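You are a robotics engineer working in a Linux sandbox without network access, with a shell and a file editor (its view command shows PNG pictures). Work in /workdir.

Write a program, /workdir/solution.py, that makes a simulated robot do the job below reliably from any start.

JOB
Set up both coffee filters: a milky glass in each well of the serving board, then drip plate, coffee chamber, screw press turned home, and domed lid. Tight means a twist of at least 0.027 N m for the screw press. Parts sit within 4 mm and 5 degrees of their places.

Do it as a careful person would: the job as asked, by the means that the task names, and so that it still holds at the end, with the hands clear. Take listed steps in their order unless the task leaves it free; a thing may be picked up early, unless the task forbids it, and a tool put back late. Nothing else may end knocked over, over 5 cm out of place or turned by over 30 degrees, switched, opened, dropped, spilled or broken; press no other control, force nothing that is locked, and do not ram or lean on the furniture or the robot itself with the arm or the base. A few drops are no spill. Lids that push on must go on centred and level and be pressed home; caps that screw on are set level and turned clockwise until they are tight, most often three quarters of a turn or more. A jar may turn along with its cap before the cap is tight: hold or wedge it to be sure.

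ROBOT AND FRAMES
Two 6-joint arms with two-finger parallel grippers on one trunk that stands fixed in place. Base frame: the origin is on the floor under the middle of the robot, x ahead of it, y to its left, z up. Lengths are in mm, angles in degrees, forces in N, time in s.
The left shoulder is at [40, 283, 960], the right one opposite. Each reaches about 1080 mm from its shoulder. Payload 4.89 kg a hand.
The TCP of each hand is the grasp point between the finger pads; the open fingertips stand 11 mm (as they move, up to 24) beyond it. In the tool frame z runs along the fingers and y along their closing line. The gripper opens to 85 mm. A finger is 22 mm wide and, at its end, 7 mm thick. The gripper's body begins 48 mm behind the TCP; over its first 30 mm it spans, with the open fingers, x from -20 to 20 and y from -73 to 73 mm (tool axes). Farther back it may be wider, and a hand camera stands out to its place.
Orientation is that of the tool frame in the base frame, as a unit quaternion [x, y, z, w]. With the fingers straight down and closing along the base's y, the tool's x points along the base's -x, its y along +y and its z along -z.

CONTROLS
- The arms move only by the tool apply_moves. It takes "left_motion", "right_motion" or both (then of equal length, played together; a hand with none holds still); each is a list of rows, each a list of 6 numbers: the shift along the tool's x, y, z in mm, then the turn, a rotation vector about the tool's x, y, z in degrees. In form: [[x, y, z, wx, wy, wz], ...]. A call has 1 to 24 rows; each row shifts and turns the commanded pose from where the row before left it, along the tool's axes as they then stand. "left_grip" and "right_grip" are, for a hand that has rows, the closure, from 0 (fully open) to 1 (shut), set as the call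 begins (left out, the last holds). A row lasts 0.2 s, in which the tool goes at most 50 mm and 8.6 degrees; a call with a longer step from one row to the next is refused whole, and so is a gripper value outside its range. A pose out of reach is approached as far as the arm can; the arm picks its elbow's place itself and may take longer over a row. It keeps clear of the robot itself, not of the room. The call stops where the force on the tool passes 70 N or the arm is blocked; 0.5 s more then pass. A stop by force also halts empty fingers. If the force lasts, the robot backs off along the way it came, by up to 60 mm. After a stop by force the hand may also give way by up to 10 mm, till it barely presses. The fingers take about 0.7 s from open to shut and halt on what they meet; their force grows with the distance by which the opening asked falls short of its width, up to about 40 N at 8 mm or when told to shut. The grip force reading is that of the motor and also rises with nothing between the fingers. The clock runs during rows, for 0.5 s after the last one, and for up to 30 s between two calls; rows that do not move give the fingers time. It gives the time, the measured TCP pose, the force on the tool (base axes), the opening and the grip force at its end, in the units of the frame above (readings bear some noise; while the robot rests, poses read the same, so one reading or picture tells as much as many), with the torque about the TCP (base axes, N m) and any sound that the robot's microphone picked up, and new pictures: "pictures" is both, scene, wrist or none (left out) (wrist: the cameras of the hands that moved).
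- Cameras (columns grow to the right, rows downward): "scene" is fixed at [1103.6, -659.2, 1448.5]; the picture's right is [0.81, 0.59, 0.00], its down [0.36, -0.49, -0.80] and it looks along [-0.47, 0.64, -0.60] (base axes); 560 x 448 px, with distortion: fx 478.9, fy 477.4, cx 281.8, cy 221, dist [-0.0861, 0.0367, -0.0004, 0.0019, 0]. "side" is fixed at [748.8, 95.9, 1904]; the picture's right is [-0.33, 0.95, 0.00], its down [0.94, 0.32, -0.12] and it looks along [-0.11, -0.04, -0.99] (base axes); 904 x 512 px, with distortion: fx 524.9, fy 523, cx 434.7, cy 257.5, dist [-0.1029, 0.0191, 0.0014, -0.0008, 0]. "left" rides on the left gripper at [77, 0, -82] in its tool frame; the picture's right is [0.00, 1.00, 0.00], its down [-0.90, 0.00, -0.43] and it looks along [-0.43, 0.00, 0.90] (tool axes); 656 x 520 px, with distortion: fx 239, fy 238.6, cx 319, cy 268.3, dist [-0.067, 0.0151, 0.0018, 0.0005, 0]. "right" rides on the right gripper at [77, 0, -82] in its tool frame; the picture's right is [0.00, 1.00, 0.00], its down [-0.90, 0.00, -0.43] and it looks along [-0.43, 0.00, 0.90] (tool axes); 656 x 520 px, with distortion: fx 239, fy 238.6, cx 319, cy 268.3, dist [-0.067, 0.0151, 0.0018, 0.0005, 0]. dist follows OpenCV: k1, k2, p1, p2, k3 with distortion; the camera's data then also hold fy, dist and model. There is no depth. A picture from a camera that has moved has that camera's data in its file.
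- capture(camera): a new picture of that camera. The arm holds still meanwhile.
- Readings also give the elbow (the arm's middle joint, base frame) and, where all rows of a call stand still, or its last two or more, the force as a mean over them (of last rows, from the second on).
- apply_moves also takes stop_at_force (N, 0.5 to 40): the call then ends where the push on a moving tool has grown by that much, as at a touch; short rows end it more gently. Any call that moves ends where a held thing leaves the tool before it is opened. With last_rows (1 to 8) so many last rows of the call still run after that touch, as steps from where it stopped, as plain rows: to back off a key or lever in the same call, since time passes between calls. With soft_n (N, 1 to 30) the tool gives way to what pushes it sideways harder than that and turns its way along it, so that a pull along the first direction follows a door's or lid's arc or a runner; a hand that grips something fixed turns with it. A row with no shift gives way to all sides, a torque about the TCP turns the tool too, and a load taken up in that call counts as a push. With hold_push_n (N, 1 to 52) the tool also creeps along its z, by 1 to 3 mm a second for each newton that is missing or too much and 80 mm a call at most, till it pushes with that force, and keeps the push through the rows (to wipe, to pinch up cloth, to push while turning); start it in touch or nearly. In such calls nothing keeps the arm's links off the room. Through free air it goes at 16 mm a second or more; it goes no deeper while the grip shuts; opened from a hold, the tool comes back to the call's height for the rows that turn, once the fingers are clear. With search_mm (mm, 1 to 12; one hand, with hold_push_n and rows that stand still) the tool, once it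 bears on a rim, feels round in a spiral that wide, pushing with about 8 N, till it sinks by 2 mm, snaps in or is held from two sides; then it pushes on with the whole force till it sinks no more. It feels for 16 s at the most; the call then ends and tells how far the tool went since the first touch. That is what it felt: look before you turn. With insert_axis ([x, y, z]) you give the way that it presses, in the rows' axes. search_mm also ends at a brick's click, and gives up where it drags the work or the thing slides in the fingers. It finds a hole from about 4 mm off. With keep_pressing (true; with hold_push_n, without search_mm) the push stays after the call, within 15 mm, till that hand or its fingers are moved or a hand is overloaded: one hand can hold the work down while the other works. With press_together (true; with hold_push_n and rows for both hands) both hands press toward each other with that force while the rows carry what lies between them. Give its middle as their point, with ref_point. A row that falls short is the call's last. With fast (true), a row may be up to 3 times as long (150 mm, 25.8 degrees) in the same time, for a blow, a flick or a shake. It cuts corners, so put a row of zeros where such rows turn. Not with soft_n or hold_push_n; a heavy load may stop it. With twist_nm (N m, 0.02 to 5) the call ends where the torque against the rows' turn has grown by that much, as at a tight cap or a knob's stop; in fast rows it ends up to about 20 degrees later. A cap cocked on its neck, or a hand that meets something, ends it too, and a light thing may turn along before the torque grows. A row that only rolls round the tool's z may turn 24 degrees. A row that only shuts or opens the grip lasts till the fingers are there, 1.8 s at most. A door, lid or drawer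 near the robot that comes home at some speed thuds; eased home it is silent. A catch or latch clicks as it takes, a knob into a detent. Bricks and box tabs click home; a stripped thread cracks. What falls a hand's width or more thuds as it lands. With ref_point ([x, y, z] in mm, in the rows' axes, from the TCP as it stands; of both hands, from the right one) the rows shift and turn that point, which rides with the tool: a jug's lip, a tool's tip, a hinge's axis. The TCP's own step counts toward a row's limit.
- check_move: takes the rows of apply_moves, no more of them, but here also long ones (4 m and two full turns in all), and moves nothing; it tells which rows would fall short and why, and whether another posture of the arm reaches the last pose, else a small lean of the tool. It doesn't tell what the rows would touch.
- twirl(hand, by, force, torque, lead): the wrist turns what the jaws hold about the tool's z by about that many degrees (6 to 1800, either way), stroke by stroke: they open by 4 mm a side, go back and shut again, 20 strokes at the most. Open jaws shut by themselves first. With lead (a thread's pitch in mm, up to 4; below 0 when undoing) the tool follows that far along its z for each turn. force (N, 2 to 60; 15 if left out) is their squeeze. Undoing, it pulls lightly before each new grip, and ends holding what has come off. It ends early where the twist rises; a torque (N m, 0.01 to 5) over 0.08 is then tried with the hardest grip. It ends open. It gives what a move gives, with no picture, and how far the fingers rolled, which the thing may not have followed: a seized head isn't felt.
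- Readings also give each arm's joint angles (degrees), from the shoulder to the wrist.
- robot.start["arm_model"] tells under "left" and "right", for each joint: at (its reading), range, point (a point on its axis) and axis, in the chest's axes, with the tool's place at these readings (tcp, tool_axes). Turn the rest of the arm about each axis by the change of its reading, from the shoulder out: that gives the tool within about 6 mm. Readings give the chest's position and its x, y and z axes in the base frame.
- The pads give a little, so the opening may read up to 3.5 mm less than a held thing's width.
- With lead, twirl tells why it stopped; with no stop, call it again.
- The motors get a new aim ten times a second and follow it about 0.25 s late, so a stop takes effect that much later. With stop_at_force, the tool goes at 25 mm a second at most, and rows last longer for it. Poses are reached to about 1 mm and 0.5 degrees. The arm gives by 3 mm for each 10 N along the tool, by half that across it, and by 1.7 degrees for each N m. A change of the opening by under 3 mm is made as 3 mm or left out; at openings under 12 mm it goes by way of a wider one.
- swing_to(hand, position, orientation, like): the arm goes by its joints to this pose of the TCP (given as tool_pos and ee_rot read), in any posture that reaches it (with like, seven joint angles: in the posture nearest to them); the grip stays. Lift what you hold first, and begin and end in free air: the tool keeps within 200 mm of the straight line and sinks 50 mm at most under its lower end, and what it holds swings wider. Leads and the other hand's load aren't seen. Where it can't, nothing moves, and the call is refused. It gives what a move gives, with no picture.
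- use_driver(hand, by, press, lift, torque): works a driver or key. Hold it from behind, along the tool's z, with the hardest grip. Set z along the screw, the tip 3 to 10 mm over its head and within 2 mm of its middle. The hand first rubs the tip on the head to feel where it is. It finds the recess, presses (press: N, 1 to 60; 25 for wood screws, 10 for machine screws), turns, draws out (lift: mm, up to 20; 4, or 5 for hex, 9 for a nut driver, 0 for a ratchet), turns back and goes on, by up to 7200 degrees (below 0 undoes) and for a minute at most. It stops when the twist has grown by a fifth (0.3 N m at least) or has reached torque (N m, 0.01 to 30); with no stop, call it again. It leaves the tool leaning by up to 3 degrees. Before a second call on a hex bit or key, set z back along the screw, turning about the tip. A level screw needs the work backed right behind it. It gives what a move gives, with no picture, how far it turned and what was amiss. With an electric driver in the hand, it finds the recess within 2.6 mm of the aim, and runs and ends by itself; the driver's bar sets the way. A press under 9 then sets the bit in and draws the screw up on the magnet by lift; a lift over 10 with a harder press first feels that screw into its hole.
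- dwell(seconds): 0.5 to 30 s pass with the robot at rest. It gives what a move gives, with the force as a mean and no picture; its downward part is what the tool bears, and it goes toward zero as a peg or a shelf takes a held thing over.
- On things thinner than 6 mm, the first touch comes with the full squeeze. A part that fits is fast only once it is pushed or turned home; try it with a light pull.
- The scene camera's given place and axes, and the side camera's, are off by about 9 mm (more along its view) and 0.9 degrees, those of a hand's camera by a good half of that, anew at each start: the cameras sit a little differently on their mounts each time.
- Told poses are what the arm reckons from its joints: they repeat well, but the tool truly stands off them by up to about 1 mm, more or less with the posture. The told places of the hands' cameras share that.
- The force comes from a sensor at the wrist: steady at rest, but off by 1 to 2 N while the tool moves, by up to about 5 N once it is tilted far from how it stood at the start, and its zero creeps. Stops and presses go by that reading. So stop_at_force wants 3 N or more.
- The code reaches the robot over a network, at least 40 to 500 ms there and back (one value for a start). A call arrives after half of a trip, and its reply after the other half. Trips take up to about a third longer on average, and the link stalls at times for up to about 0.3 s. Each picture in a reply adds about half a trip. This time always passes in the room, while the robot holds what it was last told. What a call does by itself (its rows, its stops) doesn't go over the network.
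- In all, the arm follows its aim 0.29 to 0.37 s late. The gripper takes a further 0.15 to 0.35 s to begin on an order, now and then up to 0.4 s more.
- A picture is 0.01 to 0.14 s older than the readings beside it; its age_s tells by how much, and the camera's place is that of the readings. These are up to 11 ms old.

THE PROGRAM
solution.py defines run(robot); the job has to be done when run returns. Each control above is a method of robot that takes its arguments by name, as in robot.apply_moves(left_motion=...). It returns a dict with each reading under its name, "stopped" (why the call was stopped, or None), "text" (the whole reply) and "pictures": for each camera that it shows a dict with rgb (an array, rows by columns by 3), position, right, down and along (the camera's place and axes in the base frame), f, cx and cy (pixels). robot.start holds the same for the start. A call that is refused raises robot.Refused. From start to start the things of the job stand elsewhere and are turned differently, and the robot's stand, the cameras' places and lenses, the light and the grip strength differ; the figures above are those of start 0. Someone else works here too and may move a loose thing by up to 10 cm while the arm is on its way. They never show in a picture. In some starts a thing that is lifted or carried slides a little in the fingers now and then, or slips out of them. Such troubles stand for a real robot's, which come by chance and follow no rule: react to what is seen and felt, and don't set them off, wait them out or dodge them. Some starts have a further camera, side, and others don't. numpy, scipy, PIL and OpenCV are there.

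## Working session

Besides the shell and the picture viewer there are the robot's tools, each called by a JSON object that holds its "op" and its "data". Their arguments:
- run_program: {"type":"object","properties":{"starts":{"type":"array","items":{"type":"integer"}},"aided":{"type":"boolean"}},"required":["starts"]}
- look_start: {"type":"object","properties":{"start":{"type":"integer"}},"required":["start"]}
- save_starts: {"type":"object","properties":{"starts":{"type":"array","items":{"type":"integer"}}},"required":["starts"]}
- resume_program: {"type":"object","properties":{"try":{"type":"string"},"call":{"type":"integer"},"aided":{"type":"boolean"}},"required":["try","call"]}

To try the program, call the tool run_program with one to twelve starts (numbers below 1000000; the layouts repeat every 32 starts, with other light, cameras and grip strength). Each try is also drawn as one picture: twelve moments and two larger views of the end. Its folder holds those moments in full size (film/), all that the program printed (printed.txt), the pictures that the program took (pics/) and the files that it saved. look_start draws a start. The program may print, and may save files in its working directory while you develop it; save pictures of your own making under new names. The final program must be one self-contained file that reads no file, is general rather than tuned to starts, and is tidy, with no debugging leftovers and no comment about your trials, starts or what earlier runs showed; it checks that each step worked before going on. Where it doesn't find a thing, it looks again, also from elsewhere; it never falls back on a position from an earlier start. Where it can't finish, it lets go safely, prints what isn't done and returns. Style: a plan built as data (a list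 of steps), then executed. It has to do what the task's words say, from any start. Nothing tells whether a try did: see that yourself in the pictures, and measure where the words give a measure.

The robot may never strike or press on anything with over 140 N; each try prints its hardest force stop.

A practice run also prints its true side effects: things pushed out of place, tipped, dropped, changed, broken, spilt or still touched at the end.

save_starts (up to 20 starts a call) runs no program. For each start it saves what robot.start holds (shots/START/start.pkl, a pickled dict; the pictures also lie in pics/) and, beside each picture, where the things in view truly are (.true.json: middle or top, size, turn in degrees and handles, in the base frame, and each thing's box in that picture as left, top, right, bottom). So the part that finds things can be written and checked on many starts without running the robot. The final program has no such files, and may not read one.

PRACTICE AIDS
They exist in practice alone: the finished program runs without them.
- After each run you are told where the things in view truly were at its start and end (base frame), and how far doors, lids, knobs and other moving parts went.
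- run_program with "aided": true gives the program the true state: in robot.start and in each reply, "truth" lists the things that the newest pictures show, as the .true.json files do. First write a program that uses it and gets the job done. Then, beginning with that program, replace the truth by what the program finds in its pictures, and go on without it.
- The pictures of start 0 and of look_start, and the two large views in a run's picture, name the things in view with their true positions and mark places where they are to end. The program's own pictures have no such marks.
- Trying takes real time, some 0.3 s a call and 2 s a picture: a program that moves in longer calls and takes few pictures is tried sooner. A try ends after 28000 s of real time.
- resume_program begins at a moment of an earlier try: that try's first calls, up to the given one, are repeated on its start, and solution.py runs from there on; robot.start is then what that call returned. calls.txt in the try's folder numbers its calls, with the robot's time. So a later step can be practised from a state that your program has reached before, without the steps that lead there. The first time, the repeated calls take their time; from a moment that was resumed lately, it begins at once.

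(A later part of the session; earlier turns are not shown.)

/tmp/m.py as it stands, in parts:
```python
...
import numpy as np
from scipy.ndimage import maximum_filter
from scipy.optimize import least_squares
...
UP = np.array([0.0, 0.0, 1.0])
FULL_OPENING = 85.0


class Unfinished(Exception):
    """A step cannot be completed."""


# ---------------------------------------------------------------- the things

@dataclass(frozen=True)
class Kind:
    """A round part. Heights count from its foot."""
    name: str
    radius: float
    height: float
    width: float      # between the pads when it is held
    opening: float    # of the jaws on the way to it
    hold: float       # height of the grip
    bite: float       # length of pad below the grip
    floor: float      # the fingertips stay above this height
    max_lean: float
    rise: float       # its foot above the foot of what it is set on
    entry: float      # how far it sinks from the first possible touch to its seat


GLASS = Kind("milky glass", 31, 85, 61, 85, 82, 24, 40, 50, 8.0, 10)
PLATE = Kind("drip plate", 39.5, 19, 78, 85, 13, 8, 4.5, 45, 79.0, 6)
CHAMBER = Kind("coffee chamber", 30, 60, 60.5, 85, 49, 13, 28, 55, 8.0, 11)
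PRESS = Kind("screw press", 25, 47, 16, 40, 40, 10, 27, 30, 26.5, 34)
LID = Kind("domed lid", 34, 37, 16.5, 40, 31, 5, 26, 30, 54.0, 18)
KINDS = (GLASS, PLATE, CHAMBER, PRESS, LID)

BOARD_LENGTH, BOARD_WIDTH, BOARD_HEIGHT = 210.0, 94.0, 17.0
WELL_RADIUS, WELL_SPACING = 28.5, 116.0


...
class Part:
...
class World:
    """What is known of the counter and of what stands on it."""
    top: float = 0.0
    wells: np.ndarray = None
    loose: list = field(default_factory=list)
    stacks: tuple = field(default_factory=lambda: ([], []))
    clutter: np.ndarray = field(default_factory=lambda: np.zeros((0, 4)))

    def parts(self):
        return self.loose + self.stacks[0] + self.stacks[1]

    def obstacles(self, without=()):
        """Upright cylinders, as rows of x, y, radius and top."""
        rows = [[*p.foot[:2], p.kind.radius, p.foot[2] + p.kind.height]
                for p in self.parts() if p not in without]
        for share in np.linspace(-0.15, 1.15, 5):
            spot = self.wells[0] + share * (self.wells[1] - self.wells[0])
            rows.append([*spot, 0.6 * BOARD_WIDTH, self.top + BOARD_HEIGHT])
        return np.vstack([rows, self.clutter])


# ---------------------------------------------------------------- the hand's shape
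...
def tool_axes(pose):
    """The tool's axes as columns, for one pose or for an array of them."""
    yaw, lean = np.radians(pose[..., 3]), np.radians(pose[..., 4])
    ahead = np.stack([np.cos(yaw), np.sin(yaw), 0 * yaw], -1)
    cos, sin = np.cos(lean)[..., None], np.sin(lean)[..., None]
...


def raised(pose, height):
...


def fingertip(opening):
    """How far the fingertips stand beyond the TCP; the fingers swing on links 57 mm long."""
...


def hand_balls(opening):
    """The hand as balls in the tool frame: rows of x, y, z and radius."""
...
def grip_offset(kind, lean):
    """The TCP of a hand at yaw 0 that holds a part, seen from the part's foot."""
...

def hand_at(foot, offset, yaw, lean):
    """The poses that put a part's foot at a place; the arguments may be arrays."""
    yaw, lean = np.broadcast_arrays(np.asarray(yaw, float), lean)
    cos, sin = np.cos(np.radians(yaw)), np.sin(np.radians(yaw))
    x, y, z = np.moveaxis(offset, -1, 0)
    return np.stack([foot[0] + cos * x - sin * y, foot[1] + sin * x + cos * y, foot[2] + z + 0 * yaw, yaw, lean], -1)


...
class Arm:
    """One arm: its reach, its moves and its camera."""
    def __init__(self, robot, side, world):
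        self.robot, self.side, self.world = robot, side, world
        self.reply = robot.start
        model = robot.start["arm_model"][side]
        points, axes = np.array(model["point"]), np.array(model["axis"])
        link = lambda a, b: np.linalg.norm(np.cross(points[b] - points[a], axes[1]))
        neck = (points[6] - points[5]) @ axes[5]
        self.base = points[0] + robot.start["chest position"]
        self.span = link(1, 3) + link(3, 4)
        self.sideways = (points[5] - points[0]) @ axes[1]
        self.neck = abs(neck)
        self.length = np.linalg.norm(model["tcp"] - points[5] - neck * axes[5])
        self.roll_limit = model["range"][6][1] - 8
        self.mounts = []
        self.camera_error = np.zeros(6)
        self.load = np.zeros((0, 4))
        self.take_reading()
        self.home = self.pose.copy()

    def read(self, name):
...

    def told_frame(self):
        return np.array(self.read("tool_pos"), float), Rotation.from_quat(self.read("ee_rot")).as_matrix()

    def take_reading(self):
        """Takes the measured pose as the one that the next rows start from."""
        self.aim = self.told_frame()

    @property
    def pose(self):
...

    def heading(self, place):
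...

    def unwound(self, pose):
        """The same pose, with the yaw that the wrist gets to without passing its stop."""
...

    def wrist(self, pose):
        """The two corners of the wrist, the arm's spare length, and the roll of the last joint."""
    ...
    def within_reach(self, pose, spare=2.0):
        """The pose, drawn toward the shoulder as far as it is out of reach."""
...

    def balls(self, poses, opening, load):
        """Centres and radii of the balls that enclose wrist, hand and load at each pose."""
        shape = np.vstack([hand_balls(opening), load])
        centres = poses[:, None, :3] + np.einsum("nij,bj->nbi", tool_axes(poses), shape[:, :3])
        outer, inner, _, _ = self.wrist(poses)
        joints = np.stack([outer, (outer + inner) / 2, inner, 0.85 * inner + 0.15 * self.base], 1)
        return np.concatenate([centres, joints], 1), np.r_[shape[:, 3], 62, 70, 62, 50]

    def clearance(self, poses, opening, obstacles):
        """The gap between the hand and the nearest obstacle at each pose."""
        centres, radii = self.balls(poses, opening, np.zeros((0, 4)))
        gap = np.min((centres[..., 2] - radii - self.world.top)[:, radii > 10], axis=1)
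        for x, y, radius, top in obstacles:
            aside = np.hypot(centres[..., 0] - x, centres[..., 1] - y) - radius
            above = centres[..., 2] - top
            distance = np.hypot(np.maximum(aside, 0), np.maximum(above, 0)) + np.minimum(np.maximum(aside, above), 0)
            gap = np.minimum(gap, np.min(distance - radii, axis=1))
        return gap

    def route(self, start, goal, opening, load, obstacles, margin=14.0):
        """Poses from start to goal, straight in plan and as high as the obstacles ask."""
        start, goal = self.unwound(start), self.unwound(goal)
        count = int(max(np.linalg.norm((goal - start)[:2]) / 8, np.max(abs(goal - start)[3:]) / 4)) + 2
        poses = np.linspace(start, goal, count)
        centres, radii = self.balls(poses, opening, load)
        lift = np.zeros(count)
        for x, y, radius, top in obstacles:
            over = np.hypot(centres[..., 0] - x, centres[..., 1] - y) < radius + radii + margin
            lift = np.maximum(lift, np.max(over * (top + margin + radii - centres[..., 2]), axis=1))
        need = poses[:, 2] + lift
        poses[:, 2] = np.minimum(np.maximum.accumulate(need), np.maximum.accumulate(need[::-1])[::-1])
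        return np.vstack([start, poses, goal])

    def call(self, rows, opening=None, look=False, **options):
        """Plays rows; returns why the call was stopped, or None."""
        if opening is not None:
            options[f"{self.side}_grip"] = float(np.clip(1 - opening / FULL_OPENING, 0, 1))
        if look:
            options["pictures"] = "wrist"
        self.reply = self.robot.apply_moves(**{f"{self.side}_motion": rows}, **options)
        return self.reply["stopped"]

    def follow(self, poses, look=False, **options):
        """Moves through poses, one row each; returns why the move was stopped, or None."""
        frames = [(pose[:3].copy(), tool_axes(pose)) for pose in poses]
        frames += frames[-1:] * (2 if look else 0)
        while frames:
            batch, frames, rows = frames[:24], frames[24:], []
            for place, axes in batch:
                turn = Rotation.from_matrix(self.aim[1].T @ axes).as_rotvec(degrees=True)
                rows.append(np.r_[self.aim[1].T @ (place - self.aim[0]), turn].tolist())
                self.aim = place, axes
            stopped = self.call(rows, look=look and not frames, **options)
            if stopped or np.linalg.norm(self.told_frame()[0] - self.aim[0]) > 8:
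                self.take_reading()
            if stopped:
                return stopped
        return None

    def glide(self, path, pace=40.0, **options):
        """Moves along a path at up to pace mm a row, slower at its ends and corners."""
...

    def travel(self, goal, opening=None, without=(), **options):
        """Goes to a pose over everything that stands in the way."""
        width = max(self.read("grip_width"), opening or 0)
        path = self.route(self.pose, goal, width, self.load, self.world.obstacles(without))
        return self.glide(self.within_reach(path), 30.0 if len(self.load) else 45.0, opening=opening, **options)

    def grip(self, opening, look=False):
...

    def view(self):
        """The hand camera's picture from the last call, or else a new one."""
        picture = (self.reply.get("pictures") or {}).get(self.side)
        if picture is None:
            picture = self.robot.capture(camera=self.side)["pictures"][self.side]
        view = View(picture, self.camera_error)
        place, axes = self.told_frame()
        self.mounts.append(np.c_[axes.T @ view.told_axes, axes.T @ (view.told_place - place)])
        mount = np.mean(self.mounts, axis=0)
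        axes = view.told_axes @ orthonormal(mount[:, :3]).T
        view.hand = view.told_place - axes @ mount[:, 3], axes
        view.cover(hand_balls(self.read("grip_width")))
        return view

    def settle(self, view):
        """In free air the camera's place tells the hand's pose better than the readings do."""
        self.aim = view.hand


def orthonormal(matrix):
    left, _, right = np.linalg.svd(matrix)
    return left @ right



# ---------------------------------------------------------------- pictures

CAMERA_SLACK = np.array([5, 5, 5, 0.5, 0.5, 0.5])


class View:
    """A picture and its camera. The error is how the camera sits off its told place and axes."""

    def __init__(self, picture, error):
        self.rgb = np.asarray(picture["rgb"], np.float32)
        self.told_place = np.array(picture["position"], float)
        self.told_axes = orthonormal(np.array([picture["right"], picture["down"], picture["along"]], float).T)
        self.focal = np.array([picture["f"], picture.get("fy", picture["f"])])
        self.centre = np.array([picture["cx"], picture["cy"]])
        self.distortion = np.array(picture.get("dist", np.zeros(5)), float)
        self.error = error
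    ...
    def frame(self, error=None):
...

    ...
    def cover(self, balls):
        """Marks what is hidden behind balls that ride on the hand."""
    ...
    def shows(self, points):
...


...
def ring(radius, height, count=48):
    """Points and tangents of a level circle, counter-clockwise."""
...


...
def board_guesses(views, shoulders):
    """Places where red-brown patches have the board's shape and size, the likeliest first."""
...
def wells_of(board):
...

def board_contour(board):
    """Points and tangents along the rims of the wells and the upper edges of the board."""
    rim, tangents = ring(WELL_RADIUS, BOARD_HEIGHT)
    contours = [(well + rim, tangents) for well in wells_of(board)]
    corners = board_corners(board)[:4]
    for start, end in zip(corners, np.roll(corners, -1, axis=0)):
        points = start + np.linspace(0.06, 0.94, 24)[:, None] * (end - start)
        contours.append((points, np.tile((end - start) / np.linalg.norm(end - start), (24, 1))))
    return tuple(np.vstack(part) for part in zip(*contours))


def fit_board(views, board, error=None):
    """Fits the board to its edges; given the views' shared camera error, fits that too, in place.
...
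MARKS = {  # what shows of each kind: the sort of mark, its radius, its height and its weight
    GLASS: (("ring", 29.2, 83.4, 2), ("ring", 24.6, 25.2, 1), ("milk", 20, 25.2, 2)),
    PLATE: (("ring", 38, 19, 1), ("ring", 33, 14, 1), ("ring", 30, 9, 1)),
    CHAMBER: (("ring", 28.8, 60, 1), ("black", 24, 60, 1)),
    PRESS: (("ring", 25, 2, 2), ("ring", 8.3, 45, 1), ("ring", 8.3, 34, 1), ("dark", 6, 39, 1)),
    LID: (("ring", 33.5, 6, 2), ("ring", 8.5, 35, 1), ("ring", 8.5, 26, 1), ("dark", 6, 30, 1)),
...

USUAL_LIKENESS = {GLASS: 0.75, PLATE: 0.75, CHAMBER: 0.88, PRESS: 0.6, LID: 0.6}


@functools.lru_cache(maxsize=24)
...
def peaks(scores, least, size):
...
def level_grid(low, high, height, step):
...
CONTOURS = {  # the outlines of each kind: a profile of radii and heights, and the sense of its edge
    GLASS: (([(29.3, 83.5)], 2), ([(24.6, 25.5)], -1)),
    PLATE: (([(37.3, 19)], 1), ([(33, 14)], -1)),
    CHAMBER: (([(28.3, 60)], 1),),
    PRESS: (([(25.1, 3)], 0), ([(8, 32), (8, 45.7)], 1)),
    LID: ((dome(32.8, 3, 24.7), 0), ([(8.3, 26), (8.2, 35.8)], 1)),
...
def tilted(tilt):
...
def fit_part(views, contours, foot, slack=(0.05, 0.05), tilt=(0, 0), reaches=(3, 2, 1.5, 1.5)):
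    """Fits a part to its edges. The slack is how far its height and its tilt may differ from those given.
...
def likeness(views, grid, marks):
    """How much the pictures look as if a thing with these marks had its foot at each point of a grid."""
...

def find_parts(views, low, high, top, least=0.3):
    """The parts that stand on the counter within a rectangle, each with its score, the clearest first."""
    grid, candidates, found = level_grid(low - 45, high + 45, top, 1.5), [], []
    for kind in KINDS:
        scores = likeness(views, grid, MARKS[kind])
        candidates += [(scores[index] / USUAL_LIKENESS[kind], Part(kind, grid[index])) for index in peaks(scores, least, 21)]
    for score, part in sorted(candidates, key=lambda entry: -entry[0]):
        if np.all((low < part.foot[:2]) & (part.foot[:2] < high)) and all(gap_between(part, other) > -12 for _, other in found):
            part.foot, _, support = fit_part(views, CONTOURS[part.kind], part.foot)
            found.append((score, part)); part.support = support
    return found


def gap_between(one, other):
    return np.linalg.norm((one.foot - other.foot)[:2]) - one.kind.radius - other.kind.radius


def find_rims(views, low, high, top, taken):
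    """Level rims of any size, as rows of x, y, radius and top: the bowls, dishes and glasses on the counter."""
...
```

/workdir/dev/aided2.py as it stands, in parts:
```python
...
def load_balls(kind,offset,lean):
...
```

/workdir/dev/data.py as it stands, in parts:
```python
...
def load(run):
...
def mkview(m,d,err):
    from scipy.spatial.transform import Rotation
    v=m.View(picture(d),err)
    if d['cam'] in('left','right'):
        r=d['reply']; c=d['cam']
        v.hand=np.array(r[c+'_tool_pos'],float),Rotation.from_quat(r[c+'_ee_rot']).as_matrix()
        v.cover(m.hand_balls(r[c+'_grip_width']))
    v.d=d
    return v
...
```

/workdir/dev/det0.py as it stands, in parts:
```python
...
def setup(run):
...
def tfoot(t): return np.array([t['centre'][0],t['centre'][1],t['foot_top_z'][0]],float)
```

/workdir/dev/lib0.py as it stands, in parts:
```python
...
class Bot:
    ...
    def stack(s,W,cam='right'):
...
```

View /workdir/v/a.png

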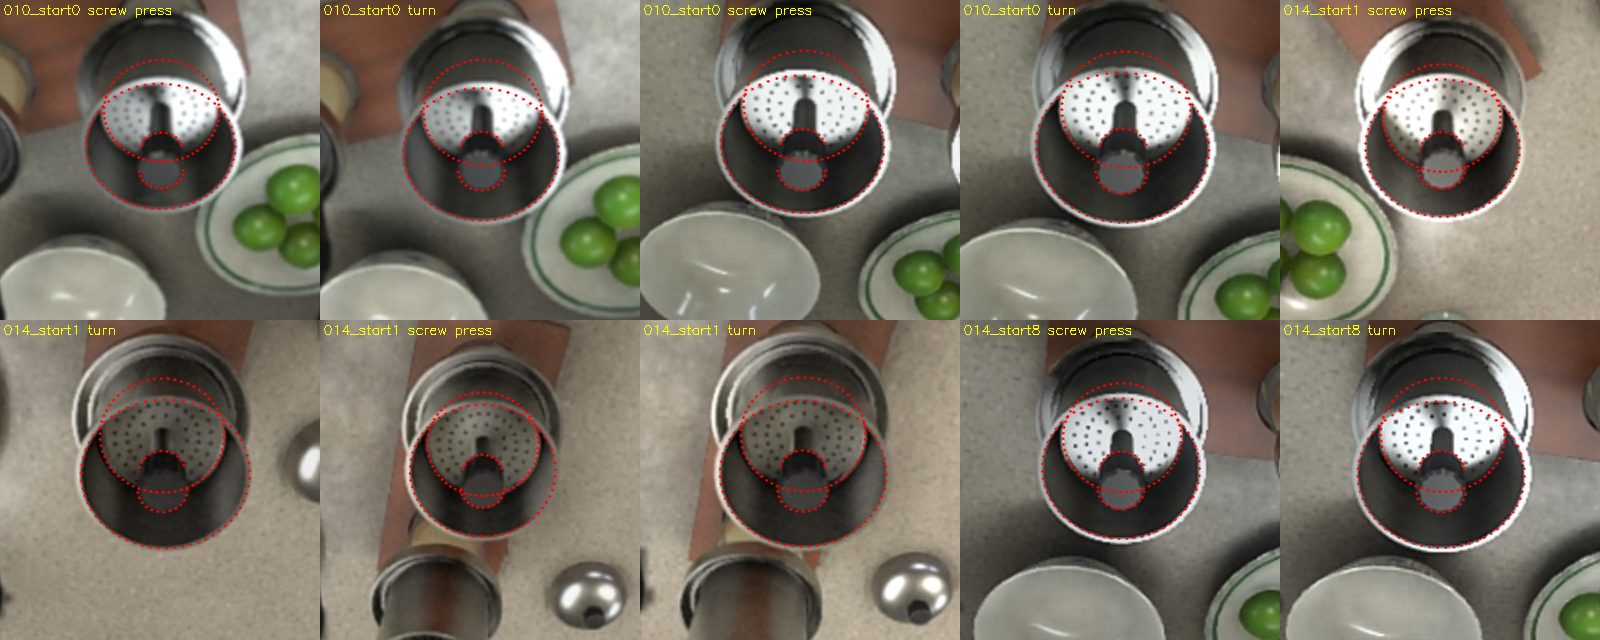

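```bash
cd /workdir; python3 - <<'E'
p='src/a_core.py'; s=open(p).read()
def rep(a,b):
    global s
    assert s.count(a)==1,a
    s=s.replace(a,b)
rep('''    width: float      # between the pads when it is held
    opening: float    # of the jaws on the way to it
    hold: float       # height of the grip
    bite: float       # length of pad below the grip
    floor: float      # the fingertips stay above this height
    max_lean: float
    rise: float       # its foot above the foot of what it is set on
    entry: float      # how far it sinks from the first possible touch to its seat

''','''    width: float = 0      # between the pads when it is held
    opening: float = 0    # of the jaws on the way to it
    hold: float = 0       # height of the grip
    bite: float = 0       # length of pad below the grip
    floor: float = 0      # the fingertips stay above this height
    max_lean: float = 0
    rise: float = 0       # its foot above the foot of what it is set on
    entry: float = 0      # how far it sinks from the first possible touch to its seat

''')
rep('''GLASS = Kind("milky glass"''','''BOARD_LENGTH, BOARD_WIDTH, BOARD_HEIGHT, WELL_SPACING = 210.0, 94.0, 17.0, 116.0
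WELL = Kind("well", 28.5, BOARD_HEIGHT)
GLASS = Kind("milky glass"''')
rep('''KINDS = (GLASS, PLATE, CHAMBER, PRESS, LID)

BOARD_LENGTH, BOARD_WIDTH, BOARD_HEIGHT = 210.0, 94.0, 17.0
WELL_RADIUS, WELL_SPACING = 28.5, 116.0
''','''KINDS = (GLASS, PLATE, CHAMBER, PRESS, LID)
GOES_ON = {GLASS: WELL, PLATE: GLASS, CHAMBER: PLATE, PRESS: CHAMBER, LID: CHAMBER}
''')
rep('''    top: float = 0.0
    wells: np.ndarray = None
    loose: list = field(default_factory=list)
    stacks: tuple = field(default_factory=lambda: ([], []))
    clutter: np.ndarray = field(default_factory=lambda: np.zeros((0, 4)))

    def parts(self):
        return self.loose + self.stacks[0] + self.stacks[1]

    def obstacles(self, without=()):
        """Upright cylinders, as rows of x, y, radius and top."""
        rows = [[*p.foot[:2], p.kind.radius, p.foot[2] + p.kind.height]
                for p in self.parts() if p not in without]
        for share in np.linspace(-0.15, 1.15, 5):
            spot = self.wells[0] + share * (self.wells[1] - self.wells[0])
            rows.append([*spot, 0.6 * BOARD_WIDTH, self.top + BOARD_HEIGHT])
        return np.vstack([rows, self.clutter])
''','''    top: float = 0.0
    loose: list = field(default_factory=list)
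    stacks: list = field(default_factory=list)    # for each well, its parts by kind
    clutter: np.ndarray = field(default_factory=lambda: np.zeros((0, 4)))

    def wells(self):
        return np.array([stack[WELL].foot for stack in self.stacks])

    def obstacles(self, without=()):
        """Upright cylinders, as rows of x, y, radius and top."""
        parts = self.loose + [part for stack in self.stacks for part in stack.values()]
        rows = [[*part.foot[:2], part.kind.radius, part.foot[2] + part.kind.height]
                for part in parts if part not in without]
        if self.stacks:
            first, second = self.wells()[:, :2]
            rows += [[*first + share * (second - first), 0.6 * BOARD_WIDTH, self.top + BOARD_HEIGHT]
                     for share in np.linspace(-0.15, 1.15, 5)]
        return np.vstack([np.reshape(rows, (-1, 4)), self.clutter])
''')
rep('''def hand_at(foot''','''def load_balls(kind, offset, lean):
    """A held part as balls in the tool frame."""
    centres = np.vstack([ring(radius, height, count)[0] for height in np.linspace(10, kind.height - 9, 5)
                         for radius, count in ((kind.radius - 9, 12), (kind.radius / 2 - 7, 4))])
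    return np.c_[(centres - offset) @ tool_axes(np.array([0, 0, 0, 0, lean], float)), np.full(len(centres), 10)]


def hand_at(foot''')
rep('''        self.mounts = []
        self.camera_error = np.zeros(6)
        self.load = np.zeros((0, 4))
        self.take_reading()
        self.home = self.pose.copy()
''','''        self.sightings = []
        self.reading_error = np.zeros(3)
        self.camera_error = np.zeros(6)
        self.load = NO_LOAD
        self.take_reading()
''')
rep('''FULL_OPENING = 85.0
''','''FULL_OPENING = 85.0
NO_LOAD = np.zeros((0, 4))
''')
rep('''        return np.array(self.read("tool_pos"), float), Rotation.from_quat(self.read("ee_rot")).as_matrix()
''','''        return np.array(self.read("tool_pos"), float), Rotation.from_quat(self.read("ee_rot")).as_matrix()
''')
rep('''        self.aim = self.told_frame()
''','''        place, axes = self.told_frame()
        self.aim = place - self.reading_error, axes
''')
rep('''    def balls(self, poses, opening, load):
        """Centres and radii of the balls that enclose wrist, hand and load at each pose."""
        shape = np.vstack([hand_balls(opening), load])
''','''    def balls(self, poses, opening):
        """Centres and radii of the balls that enclose wrist, hand and load at each pose."""
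        shape = np.vstack([hand_balls(opening), self.load])
''')
rep('''        """The gap between the hand and the nearest obstacle at each pose."""
        centres, radii = self.balls(poses, opening, np.zeros((0, 4)))
''','''        """The gap between the hand, with its load, and the nearest obstacle at each pose."""
        centres, radii = self.balls(poses, opening)
''')
rep('''    def route(self, start, goal, opening, load, obstacles, margin=14.0):''','''    def route(self, start, goal, opening, margin=14.0):''')
rep('''        poses = np.linspace(start, goal, count)
        centres, radii = self.balls(poses, opening, load)
        lift = np.zeros(count)
        for x, y, radius, top in obstacles:
''','''        poses = self.within_reach(np.linspace(start, goal, count))
        centres, radii = self.balls(poses, opening)
        lift = np.zeros(count)
        for x, y, radius, top in self.world.obstacles():
''')
rep('''        return np.vstack([start, poses, goal])
''','''        return self.within_reach(np.vstack([np.linspace(start, poses[0], 5), poses, np.linspace(poses[-1], goal, 5)]))
''')
rep('''            if stopped or np.linalg.norm(self.told_frame()[0] - self.aim[0]) > 8:
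''','''            astray = np.linalg.norm(self.told_frame()[0] - self.aim[0]) > 8
            if stopped or (astray and abs(self.read("contact_force")[2]) < 4):
''')
rep('''    def travel(self, goal, opening=None, without=(), **options):
        """Goes to a pose over everything that stands in the way."""
        width = max(self.read("grip_width"), opening or 0)
        path = self.route(self.pose, goal, width, self.load, self.world.obstacles(without))
        return self.glide(self.within_reach(path), 30.0 if len(self.load) else 45.0, opening=opening, **options)
''','''    def travel(self, goal, opening=None, rise=0.0, **options):
        """Rises, and goes to a pose over everything that stands in the way."""
        path = self.route(raised(self.pose, rise), goal, max(self.read("grip_width"), opening or 0))
        return self.glide(path, 30.0 if len(self.load) else 45.0, opening=opening, **options)
''')
rep('''        place, axes = self.told_frame()
        self.mounts.append(np.c_[axes.T @ view.told_axes, axes.T @ (view.told_place - place)])
        mount = np.mean(self.mounts, axis=0)
        axes = view.told_axes @ orthonormal(mount[:, :3]).T
        view.hand = view.told_place - axes @ mount[:, 3], axes
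        view.cover(hand_balls(self.read("grip_width")))
        return view
''','''        view.hand = self.hand_behind(view)
        view.cover(hand_balls(self.read("grip_width")))
        return view

    def hand_behind(self, view):
        """The tool's place and axes as the camera's own tell them. All views so far give the camera's mount."""
        place, axes = self.told_frame()
        self.sightings.append((np.c_[axes, -np.eye(3)], view.told_place - place, axes.T @ view.told_axes))
        slopes, offsets, turns = zip(*self.sightings)
        solution = np.linalg.lstsq(np.vstack([*slopes, 0.2 * np.eye(6)[3:]]), np.r_[np.ravel(offsets), 0, 0, 0], None)
        mount, self.reading_error = np.split(solution[0], 2)
        axes = view.told_axes @ orthonormal(np.mean(turns, axis=0)).T
        return view.told_place - axes @ mount, axes
''')
open(p,'w').write(s)

p='src/b_view.py'; s=open(p).read()
rep('ring(WELL_RADIUS, BOARD_HEIGHT)','ring(WELL.radius, BOARD_HEIGHT)')
open(p,'w').write(s)

p='src/c_find.py'; s=open(p).read()
rep('''    GLASS: (("ring", 29.2''','''    WELL: (("ring", 28.5, 17, 3), ("ring", 28.5, 8, 1)),
    GLASS: (("ring", 29.2''')
rep('''    GLASS: (([(29.3''','''    WELL: (([(28.5, 17)], 0),),
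    GLASS: (([(29.3''')
a=s.index('def find_parts('); b=s.index('def gap_between')
s=s[:a]+'''def find_parts(views, low, high, level):
    """The parts that stand on a level within a rectangle, the clearest first."""
    grid, candidates, found = level_grid(low - 45, high + 45, level, 1.5), [], []
    for kind in KINDS:
        scores = likeness(views, grid, MARKS[kind]) / USUAL_LIKENESS[kind]
        candidates += [(scores[index], Part(kind, grid[index])) for index in peaks(scores, 0.56, 21)]
    for _, part in sorted(candidates, key=lambda entry: -entry[0]):
        inside = np.all((low < part.foot[:2]) & (part.foot[:2] < high))
        if inside and all(gap_between(part, other) > -12 for other in found):
            part.foot, _, support = fit_part(views, CONTOURS[part.kind], part.foot)
            if support > LEAST_SUPPORT:
                found.append(part)
    return found


def find_again(views, kind, foot, reach=8.0):
    """The foot of a part that is expected within reach of a place, or None if it does not show there."""
    grid = level_grid(foot[:2] - reach - 45, foot[:2] + reach + 45, foot[2], 1.0)
    scores = likeness(views, grid, [mark for mark in MARKS[kind] if mark[0] == "ring"])
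    scores[np.linalg.norm(grid - foot, axis=-1) > reach] = 0
    foot, _, support = fit_part(views, CONTOURS[kind], grid[np.unravel_index(scores.argmax(), scores.shape)])
    print('   again',kind.name,'%.2f/%.2f'%(scores.max(),support),end=' ')
    return foot if support > LEAST_SUPPORT else None


'''+s[b:]
rep('''LID: 0.6}
''','''LID: 0.6}
LEAST_SUPPORT = 0.44
''')
open(p,'w').write(s)
E
cat src/a_core.py src/b_view.py src/c_find.py > /tmp/m.py
python3 - <<'E'
p='/workdir/dev/data.py'; s=open(p).read()
s=s.replace("""        v.hand=np.array(r[c+'_tool_pos'],float),Rotation.from_quat(r[c+'_ee_rot']).as_matrix()
""","""        a=np.radians(25.5); N=np.array([[0,1,0],[-np.cos(a),0,-np.sin(a)],[-np.sin(a),0,np.cos(a)]]).T
        A=v.told_axes@N.T; v.hand=v.told_place-A@[76.9,0,-81.1],A
""")
open(p,'w').write(s)
E
cat > /tmp/u7.py <<'E'
import sys,io,contextlib; sys.path[:0]=['/workdir/dev']
from det0 import *
from collections import defaultdict
names={k.name:k for k in m.KINDS}; rng=np.random.default_rng(0); R=defaultdict(list)
for run in sys.argv[1:]:
    L,P,errs,V,b=setup('/workdir/runs/'+run)
    B={c:m.fit_board(V[c],b,errs[c])[0] for c in V}
    tb=[t for t in L[0]['reply']['truth'] if t['name']=='serving board'][0]
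    for p in P:
        step=p['tag'].split(' ')[0]
        if step not in('low','down','sight','over','after') or p['tag']=='after turn': continue
        k=names[p['tag'].split(' ',1)[1]]; v=mkview(m,p,errs[p['cam']]); place,A=v.hand; bias=np.r_[B[p['cam']][:2]-tb['centre'][:2],B[p['cam']][2]-800]
        if step in('sight','over'):
            lean=round(np.degrees(np.arctan2(-A[2,0],-A[2,2]))/5)*5; v.cover(m.load_balls(k,m.grip_offset(k,lean),lean)); k=m.GOES_ON[k]
        if step=='after' and k is m.PRESS: k=m.CHAMBER
        W=m.wells_of(B[p['cam']])
        if k is m.WELL: tf=W[np.argmin(np.linalg.norm(W-place,axis=1))]
        else:
            T=[t for t in p['truth'] if t['name']==k.name and (step in('low','down') or t['foot_top_z'][0]>805)]
            t=min(T,key=lambda t:np.linalg.norm(np.array(t['centre'])-place)); tf=tfoot(t)+bias
            if t['tilt']>2: continue
        o=io.StringIO()
        with contextlib.redirect_stdout(o): f=m.find_again([v],k,tf+np.r_[rng.uniform(-3,3,2),0])
        R[step,k.name].append((o.getvalue().split()[-1],'None' if f is None else '%.1f,%.1f'%tuple((f-tf)[:2])))
for k in sorted(R): print(k,' '.join('%s(%s)'%x for x in R[k]))
E
python3 /tmp/u7.py 014_start1 014_start8 014_start9
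```

```text
Traceback (most recent call last):
  File "/tmp/u7.py", line 8, in <module>
    tb=[t for t in L[0]['reply']['truth'] if t['name']=='serving board'][0]
       ~~~~~~~~~~~~~~~~~~~~~~~~~~~~~~~~~~~~~~~~~~~~~~~~~~~~~~~~~~~~~~~~~^^^
IndexError: list index out of range
```

```bash
cd /workdir; python3 -c "
import pickle
L=pickle.load(open('runs/014_start1/log.pkl','rb'))
for t in L[0]['reply']['truth']: print({k:v for k,v in t.items() if k not in('box','boxes')})
" | cut -c1-260 | head -30
```

```text
{'name': 'milky glass', 'centre': [807.0, -146.0, 842.0], 'size': [62.0, 62.0, 85.0], 'yaw': 22.0, 'tilt': 0, 'foot_top_z': [800.0, 885.0]}
{'name': 'drip plate', 'centre': [947.0, -36.0, 809.0], 'size': [79.0, 79.0, 19.0], 'yaw': -16.0, 'tilt': 0, 'foot_top_z': [800.0, 819.0]}
{'name': 'coffee chamber', 'centre': [1026.0, -167.0, 830.0], 'size': [60.0, 60.0, 60.0], 'yaw': 34.0, 'tilt': 0, 'foot_top_z': [800.0, 860.0]}
{'name': 'domed lid', 'centre': [740.0, -26.0, 818.0], 'size': [68.0, 68.0, 37.0], 'yaw': 170.0, 'tilt': 0, 'foot_top_z': [800.0, 837.0]}
{'name': 'milky glass', 'centre': [448.0, -186.0, 842.0], 'size': [62.0, 62.0, 85.0], 'yaw': 104.0, 'tilt': 0, 'foot_top_z': [800.0, 885.0]}
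{'name': 'drip plate', 'centre': [332.0, -175.0, 809.0], 'size': [79.0, 79.0, 19.0], 'yaw': 171.0, 'tilt': 0, 'foot_top_z': [800.0, 819.0]}
{'name': 'coffee chamber', 'centre': [347.0, -48.0, 830.0], 'size': [60.0, 60.0, 60.0], 'yaw': -14.0, 'tilt': 0, 'foot_top_z': [800.0, 860.0]}
{'name': 'domed lid', 'centre': [478.0, -78.0, 818.0], 'size': [68.0, 68.0, 37.0], 'yaw': 80.0, 'tilt': 0, 'foot_top_z': [800.0, 837.0]}
{'name': 'screw press', 'centre': [896.0, -199.0, 823.0], 'size': [50.0, 50.0, 47.0], 'yaw': 18.0, 'tilt': 0, 'foot_top_z': [800.0, 847.0]}
{'name': 'screw press', 'centre': [643.0, -42.0, 823.0], 'size': [50.0, 50.0, 47.0], 'yaw': -42.0, 'tilt': 0, 'foot_top_z': [800.0, 847.0]}
{'name': 'mixing bowl', 'centre': [570.0, -350.0, 827.0], 'size': [140.0, 133.0, 55.0], 'yaw': -180.0, 'tilt': 0, 'foot_top_z': [800.0, 855.0]}
{'name': 'pork piece', 'centre': [417.0, -349.0, 825.0], 'size': [40.0, 34.0, 29.0], 'yaw': 90.0, 'tilt': 0, 'foot_top_z': [811.0, 840.0]}
{'name': 'pork piece', 'centre': [390.0, -378.0, 824.0], 'size': [38.0, 32.0, 27.0], 'yaw': 0.0, 'tilt': 0, 'foot_top_z': [811.0, 838.0]}
{'name': 'pork bowl', 'centre': [390.0, -350.0, 833.0], 'size': [170.0, 162.0, 66.0], 'yaw': -180.0, 'tilt': 0, 'foot_top_z': [800.0, 866.0]}
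{'name': 'lime half', 'centre': [728.0, -340.0, 821.0], 'size': [46.0, 44.0, 21.0], 'yaw': -90.0, 'tilt': 5, 'foot_top_z': [808.0, 833.0]}
{'name': 'lime half', 'centre': [760.0, -371.0, 820.0], 'size': [46.0, 44.0, 21.0], 'yaw': 0.0, 'tilt': 5, 'foot_top_z': [808.0, 833.0]}
```

```bash
cd /workdir; cat shots/*/pics/*.true.json | grep -o '"name": "[a-z ]*"' | sort | uniq -c; sed -i "s/^    tb=.*/    tb=dict(centre=np.round(b\/5)*5)/" /tmp/u7.py; python3 /tmp/u7.py 014_start1 014_start8 014_start9
```

```text
    128 "name": "coffee chamber"
    128 "name": "domed lid"
    128 "name": "drip plate"
     12 "name": "juice glass"
      8 "name": "lime half"
    128 "name": "milky glass"
      8 "name": "mixing bowl"
     16 "name": "pork bowl"
     48 "name": "pork piece"
      4 "name": "sauce dish"
    128 "name": "screw press"
     40 "name": "serving board"
      4 "name": "spoon drawer"
      8 "name": "utensil drawer"
('after', 'coffee chamber') 0.94/0.87(-0.6,0.1) 0.94/0.90(-0.6,0.6) 0.86/0.87(-1.2,-0.3) 0.95/1.00(-0.8,0.4) 0.95/1.00(-0.4,-0.5) 0.93/0.87(-0.4,-0.3) 0.95/0.83(-0.8,0.6) 0.98/1.00(0.2,0.2) 0.95/1.00(-0.7,0.3) 0.96/0.88(-0.1,0.5)
('after', 'domed lid') 0.61/0.92(-0.8,0.1) 0.55/0.82(-0.8,-0.1) 0.62/0.92(0.1,-0.1) 0.55/0.94(-0.1,0.0)
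('after', 'drip plate') 0.82/0.94(-0.8,-0.4) 0.80/0.90(-1.0,-0.5) 0.79/0.85(-0.5,0.4) 0.86/0.96(-0.2,-0.8) 0.86/0.90(-0.5,1.2) 0.74/0.86(-0.9,0.0)
('after', 'milky glass') 0.87/0.97(-0.3,-0.4) 0.89/0.96(-0.8,0.2) 0.89/0.94(-0.6,0.1) 0.87/0.95(0.3,0.5) 0.87/0.98(-0.2,0.9) 0.89/0.97(-0.6,-0.1)
('down', 'coffee chamber') 0.91/0.98(-0.4,0.3) 0.89/1.00(-0.9,-0.5) 0.88/0.88(-1.1,0.4) 0.57/0.98(0.3,-0.3) 0.89/0.97(-0.9,1.1) 0.84/0.87(-0.1,0.2)
('down', 'domed lid') 0.54/0.90(-0.0,0.0) 0.49/0.84(-0.3,-0.6) 0.53/0.79(0.1,0.6) 0.55/0.85(-0.2,0.6)
('down', 'drip plate') 0.54/0.77(-1.6,-0.3) 0.77/0.91(-0.9,-0.6) 0.75/0.84(-0.2,0.8) 0.84/0.84(1.1,-0.1) 0.80/0.89(0.1,0.3) 0.75/0.85(-0.7,-0.7)
('down', 'milky glass') 0.68/0.62(0.2,-0.5) 0.72/0.47(0.4,-0.4) 0.79/0.62(0.3,0.6) 0.78/0.67(-0.3,-0.2) 0.79/0.65(0.8,0.3) 0.72/0.54(0.7,-0.3)
('down', 'screw press') 0.56/0.77(-0.7,-0.9) 0.55/0.61(-1.0,-0.1) 0.54/0.82(-0.5,0.4) 0.60/0.65(-0.9,1.0) 0.56/0.69(-0.1,0.5)
('low', 'coffee chamber') 0.95/1.00(-0.5,-0.1) 0.96/1.00(-0.6,-0.3) 0.96/1.00(-0.7,0.2) 0.98/1.00(0.4,-0.3) 0.96/1.00(-0.9,0.9) 0.99/1.00(-0.4,0.3)
('low', 'domed lid') 0.63/0.95(-0.2,0.2) 0.58/0.88(-0.3,-0.6) 0.60/0.94(0.1,0.5) 0.66/0.96(-0.2,0.4)
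('low', 'drip plate') 0.83/0.93(-1.3,-0.1) 0.81/0.93(-0.7,-0.7) 0.79/0.90(-0.5,0.6) 0.91/0.97(1.2,-0.3) 0.83/0.95(0.4,0.2) 0.81/0.79(-0.8,-0.8)
('low', 'milky glass') 0.79/0.94(-0.2,-0.4) 0.81/0.93(-0.3,-0.1) 0.83/0.90(-0.3,0.6) 0.80/0.93(0.1,-0.2) 0.84/0.94(-0.1,0.4) 0.84/0.85(0.1,-0.1)
('low', 'screw press') 0.59/0.81(-0.4,-0.6) 0.59/0.80(-0.7,-0.0) 0.54/0.85(-0.4,0.2) 0.53/0.82(-0.8,0.7) 0.55/0.81(0.3,0.5)
('over', 'coffee chamber') 0.76/0.76(-1.4,-0.4) 0.43/0.20(None) 0.45/0.12(None) 0.83/0.93(-1.2,0.5) 0.79/0.93(-0.8,0.1) 0.61/0.52(-2.9,0.0) 0.72/0.68(-2.7,-0.2) 0.77/0.78(0.3,0.2)
('over', 'drip plate') 0.36/0.53(5.5,4.1) 0.84/0.96(-0.8,-0.4) 0.53/0.28(None) 0.64/0.83(0.2,-0.6) 0.62/0.30(None) 0.54/0.70(-0.7,0.1)
('over', 'milky glass') 0.41/0.82(-0.2,-0.4) 0.15/0.51(-7.6,-1.8) 0.11/0.75(-7.8,-0.8) 0.28/0.79(0.2,0.0) 0.21/0.68(-4.0,0.2) 0.26/0.67(-4.4,1.7)
('over', 'well') 0.42/0.08(None) 0.38/0.08(None) 0.34/0.04(None) 0.39/0.08(None) 0.56/0.16(None) 0.44/0.20(None)
('sight', 'coffee chamber') 0.94/0.83(-1.1,-0.5) 0.96/0.90(-0.7,-0.3) 0.95/1.00(-1.0,-0.4) 0.97/1.00(-1.0,0.3) 0.93/0.93(-1.0,0.2) 0.95/0.90(-1.0,-0.2) 0.65/0.38(None) 0.94/0.95(0.1,0.2)
('sight', 'drip plate') 0.80/1.00(-0.0,-0.2) 0.85/0.90(-0.5,-0.1) 0.76/0.92(-0.3,-0.8) 0.88/0.90(-0.4,0.7) 0.69/0.95(-0.4,0.3)
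('sight', 'milky glass') 0.89/0.78(-0.4,-0.4) 0.01/0.00(None) 0.93/0.82(-0.7,0.5) 0.79/0.88(0.4,-0.2) 0.88/0.88(-0.0,1.1) 0.96/0.88(-0.7,-0.4)
('sight', 'well') 0.89/1.00(-0.5,-0.1) 0.88/1.00(-0.4,0.2) 0.88/1.00(-0.3,0.5) 0.86/1.00(-0.4,0.2) 0.87/1.00(0.0,0.1) 0.88/1.00(-0.6,0.0)
```

```bash
cd /workdir; python3 - <<'E'
p='src/a_core.py'; s=open(p).read()
def rep(a,b):
    global s
    assert s.count(a)==1,a
    s=s.replace(a,b)
a=s.index('    def balls(self, poses, opening)'); b=s.index('    def call(self')
s=s[:a]+'''    def balls(self, poses, opening, load):
        """Centres and radii of the balls that enclose wrist, hand and load at each pose."""
        shape = np.vstack([hand_balls(opening), load])
        centres = poses[:, None, :3] + np.einsum("nij,bj->nbi", tool_axes(poses), shape[:, :3])
        outer, inner, _, _ = self.wrist(poses)
        joints = np.stack([outer, (outer + inner) / 2, inner, 0.85 * inner + 0.15 * self.base], 1)
        return np.concatenate([centres, joints], 1), np.r_[shape[:, 3], 62, 70, 62, 50]

    def clearance(self, poses, opening, obstacles):
        """The gap between the hand and the nearest obstacle at each pose."""
        centres, radii = self.balls(poses, opening, NO_LOAD)
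        gap = np.min((centres[..., 2] - radii - self.world.top)[:, radii > 10], axis=1)
        for x, y, radius, top in obstacles:
            aside = np.hypot(centres[..., 0] - x, centres[..., 1] - y) - radius
            above = centres[..., 2] - top
            distance = np.hypot(np.maximum(aside, 0), np.maximum(above, 0)) + np.minimum(np.maximum(aside, above), 0)
            gap = np.minimum(gap, np.min(distance - radii, axis=1))
        return gap

    def overhead(self, poses, opening, margin=14.0):
        """The poses, each raised until hand and load pass over all that is known."""
        poses = self.within_reach(poses)
        centres, radii = self.balls(poses, opening, self.load)
        lift = np.zeros(len(poses))
        for x, y, radius, top in self.world.obstacles():
            over = np.hypot(centres[..., 0] - x, centres[..., 1] - y) < radius + radii + margin
            lift = np.maximum(lift, np.max(over * (top + margin + radii - centres[..., 2]), axis=1))
        poses[:, 2] += lift
        return poses

    def route(self, start, goal, opening):
        """Poses from start to goal, straight in plan and as high as the obstacles ask."""
        start, goal = self.unwound(start), self.unwound(goal)
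        count = int(max(np.linalg.norm((goal - start)[:2]) / 8, np.max(abs(goal - start)[3:]) / 4)) + 2
        poses = self.overhead(np.linspace(start, goal, count), opening)
        poses[:, 2] = np.minimum(np.maximum.accumulate(poses[:, 2]), np.maximum.accumulate(poses[::-1, 2])[::-1])
        return self.within_reach(np.vstack([np.linspace(start, poses[0], 5), poses, np.linspace(poses[-1], goal, 5)]))

'''+s[b:]
a=s.index('    def view(self)'); b=s.index('def orthonormal')
s=s[:a]+'''    def view(self):
        """The hand camera's picture from the last call, or else a new one."""
        picture = (self.reply.get("pictures") or {}).get(self.side)
        if picture is None:
            picture = self.robot.capture(camera=self.side)["pictures"][self.side]
        view = View(picture, self.camera_error)
        self.learn_mount(view)
        axes = view.told_axes @ self.camera_axes.T
        view.hand = view.told_place - axes @ self.camera_place, axes
        view.cover(hand_balls(self.read("grip_width")))
        return view

    def learn_mount(self, view):
        """Fits the camera's told place on the hand, and the readings' offset from it, to all views so far."""
        place, axes = self.told_frame()
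        self.sightings.append((np.c_[axes, -np.eye(3)], view.told_place - place, axes.T @ view.told_axes))
        slopes, offsets, turns = zip(*self.sightings)
        solution = np.linalg.lstsq(np.vstack([*slopes, 0.2 * np.eye(6)[3:]]), np.r_[np.ravel(offsets), 0, 0, 0], None)
        self.camera_place, self.reading_error = np.split(solution[0], 2)
        self.camera_axes = orthonormal(np.mean(turns, axis=0))

    def settled_view(self):
        """A view in free air, where the camera's place tells the hand's pose better than the readings do."""
        view = self.view()
        self.aim = view.hand
        return view

    def look_from(self, pose, **options):
        stopped = self.travel(pose, look=True, **options)
        if stopped:
            raise (Slipped if len(self.load) else Unfinished)(f"the {self.side} arm was stopped: {stopped}")
        return self.settled_view()

    def look_at(self, target, turn, lean, distance):
        """A view of a point, along a line that passes the fingers."""
        pose = np.array([0, 0, 0, self.heading(target) + turn, lean], float)
        pose[:3] = target - tool_axes(pose) @ (self.camera_place + distance * np.array([-0.2, 0, 0.98]))
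        return self.look_from(self.overhead(self.within_reach(pose[None], 12), FULL_OPENING)[0], opening=FULL_OPENING)


'''+s[b:]
rep('''        self.reading_error = np.zeros(3)
        self.camera_error = np.zeros(6)
        self.load = NO_LOAD
        self.take_reading()
''','''        self.camera_place = self.camera_axes = self.reading_error = self.aim = None
        self.camera_error = np.zeros(6)
        self.load = NO_LOAD
        self.settled_view()
''')
rep('''    """A step cannot be completed."""
''','''    """A step cannot be completed."""


class Slipped(Unfinished):
    """A carried part is no longer held as it was."""
''')
open(p,'w').write(s)
p='src/c_find.py'; s=open(p).read()
rep('''    print('   again',kind.name,'%.2f/%.2f'%(scores.max(),support),end=' ')
    return foot if support > LEAST_SUPPORT else None
''','''    return foot if scores.max() > 0.38 and support > LEAST_SUPPORT else None


def press_height(view, chamber):
    """How high the foot of a press stands above that of its chamber: where its knob shows on the chamber's axis."""
    eye, knob = view.frame()[0], CONTOURS[PRESS][1:]
    fits = [fit_part([view], knob, chamber + height * UP) for height in np.arange(HOME_RISE, 50, 4.5)]
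    seen = max(fits, key=lambda fit: fit[2])[0] + PRESS.hold * UP - eye
    share = seen[:2] @ (chamber - eye)[:2] / (seen[:2] @ seen[:2])
    return eye[2] + share * seen[2] - PRESS.hold - chamber[2]
''')
open(p,'w').write(s)
p='src/a_core.py'; s=open(p).read()
rep('''LID: CHAMBER}
''','''LID: CHAMBER}
HOME_RISE = 22.0    # the foot of a press that is turned home, above that of its chamber
''')
open(p,'w').write(s)
E
cat > src/d_grip.py <<'E'


# ---------------------------------------------------------------- choosing poses

TURNS = np.arange(-165.0, 166.0, 15.0)
HOPELESS = 1e4


@dataclass
class Grip:
    """How an arm is to take a part."""
    cost: float
    arm: Arm
    part: Part
    yaw: float
    lean: float

    def pose(self):
        return hand_at(self.part.foot, grip_offset(self.part.kind, self.lean), self.yaw, self.lean)


def rated_poses(arm, foot, offset, lean, lift, opening, obstacles):
    """The hand's poses all round a part, and what each costs in reach and in room."""
    poses = hand_at(foot, offset, arm.heading(foot) + TURNS, lean)
    spare = np.minimum(arm.spare(poses), arm.spare(raised(poses, lift)))
    gap = arm.clearance(poses, opening, obstacles)
    costs = 0.8 * np.maximum(0, 25 - spare) + 2 * np.maximum(0, 20 - gap) + 0.03 * abs(TURNS)
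    return poses, costs + HOPELESS * ((spare < 3) | (gap < 2))


def setting_poses(arm, kind, stack, offset, lean):
    seat = stack[GOES_ON[kind]].foot + kind.rise * UP
    return rated_poses(arm, seat, offset, lean, kind.entry + 30, release_opening(kind),
                       arm.world.obstacles(stack.values()))


def release_opening(kind):
    return min(FULL_OPENING, kind.width + (10 if kind is PRESS else 20))


def hover_height(world, part):
    """How far above its grip a hand stands clear of a part and of its neighbours."""
    return max(world.top + 110 - part.foot[2], part.kind.height + 25) - part.kind.floor


def best_grip(arms, part, stack):
    """The arm, yaw and lean that best take a part and set it on a stack."""
    kind, world, best = part.kind, arms[0].world, None
    obstacles = world.obstacles([part, *stack.values()] if part in stack.values() else [part])
    for lean in sorted(np.arange(-kind.max_lean, kind.max_lean + 1, 5.0), key=abs):
        if best and best.cost < abs(lean):
            break
        offset = grip_offset(kind, lean)
        for arm in arms:
            picks, pick_costs = rated_poses(arm, part.foot, offset, lean, hover_height(world, part) - 10,
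                                            kind.opening, obstacles)
            set_costs = setting_poses(arm, kind, stack, offset, lean)[1]
            costs = pick_costs + np.min(set_costs + 0.03 * abs(TURNS[:, None] - TURNS), axis=1)
            cost = costs.min() + abs(lean) + 0.5 * max(0, lean - 10)
            if best is None or cost < best.cost:
                best = Grip(cost, arm, part, picks[costs.argmin(), 3], lean)
    return best


def sighting_poses(arm, place, under, kind):
    """Poses near the one that sets a load, from which the camera sees past it to its seat; the best first."""
    shifts = np.vstack([ring(radius, kind.entry + 35, 12)[0] for radius in (45, 70, 95)])
    poses = arm.within_reach(arm.overhead(place + np.pad(shifts, ((0, 0), (0, 2))), kind.width), 5)
    centres, radii = arm.balls(poses, kind.width, arm.load)
    eyes = (poses[:, :3] + tool_axes(poses) @ arm.camera_place)[:, None]
    rays = under.foot + ring(under.kind.radius, under.kind.height, 16)[0] - eyes
    rays /= np.linalg.norm(rays, axis=-1, keepdims=True)
    squares = np.sum((centres - eyes) ** 2, -1) - (radii + 3) ** 2
    hidden = np.einsum("nri,nbi->nrb", rays, centres - eyes) > np.sqrt(np.where(squares > 900, squares, np.inf))[:, None]
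    hidden = hidden.any(-1) | (rays @ tool_axes(place) @ arm.camera_axes[:, 2] < 0.75)
    costs = 100 * hidden.mean(1) + 30 * rays[..., 2].mean(1) + 0.05 * np.linalg.norm((poses - place)[:, :3], axis=1)
    chosen = []
    for pose in poses[np.argsort(costs)]:
        if all(np.linalg.norm(pose - other) > 40 for other in chosen):
            chosen.append(pose)
    return chosen


def best_stroke(arms, stack):
    """The arm, the lean and the rising yaws between which a hand turns a press farthest in one stroke."""
    foot, choices = stack[CHAMBER].foot + PRESS.rise * UP, []
    for arm, lean in itertools.product(arms, (0, 5, 10, 15, 20)):
        widest = 90 if lean else 165
        poses = hand_at(foot, grip_offset(PRESS, lean), arm.heading(foot) + np.arange(-widest, widest + 1, 5), lean)
        room = arm.clearance(poses, release_opening(PRESS), arm.world.obstacles(stack.values()))
        runs, count = label((arm.spare(poses) > 4) & (room > 5))
        for run in range(1, count + 1):
            yaws = poses[runs == run, 3]
            choices.append((np.ptp(yaws) - lean + 0.01 * arm.spare(poses).max(), arm, lean, yaws[0], yaws[-1]))
    merit, *stroke = max(choices, key=lambda choice: choice[0], default=[0])
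    if merit < 20:
        raise Unfinished("no hand has the reach and the room to turn it")
    return stroke


# ---------------------------------------------------------------- a part in the fingers

class Hold:
    """A part between the fingers. Its seat there is its foot in the tool frame and the lean that has it upright."""

    def __init__(self, grip, view):
        self.arm, self.part, self.kind = grip.arm, grip.part, grip.part.kind
        place, axes = view.hand
        foot, _, support = fit_part([view], CONTOURS[self.kind], self.part.foot, reaches=(5, 3, 2, 1.5, 1.5))
        seat = np.r_[axes.T @ (foot - place), grip.lean]
        if support < LEAST_SUPPORT or abs(seat[1]) > 1.5:
            seat[:3] = axes.T @ (self.part.foot - place) * [1, 0, 1]
        self.first_seat = self.seat = seat
        self.first_sight, self.first_support = self.measure(view, seat)
        self.arm.load = load_balls(self.kind, self.offset, self.lean)

    @property
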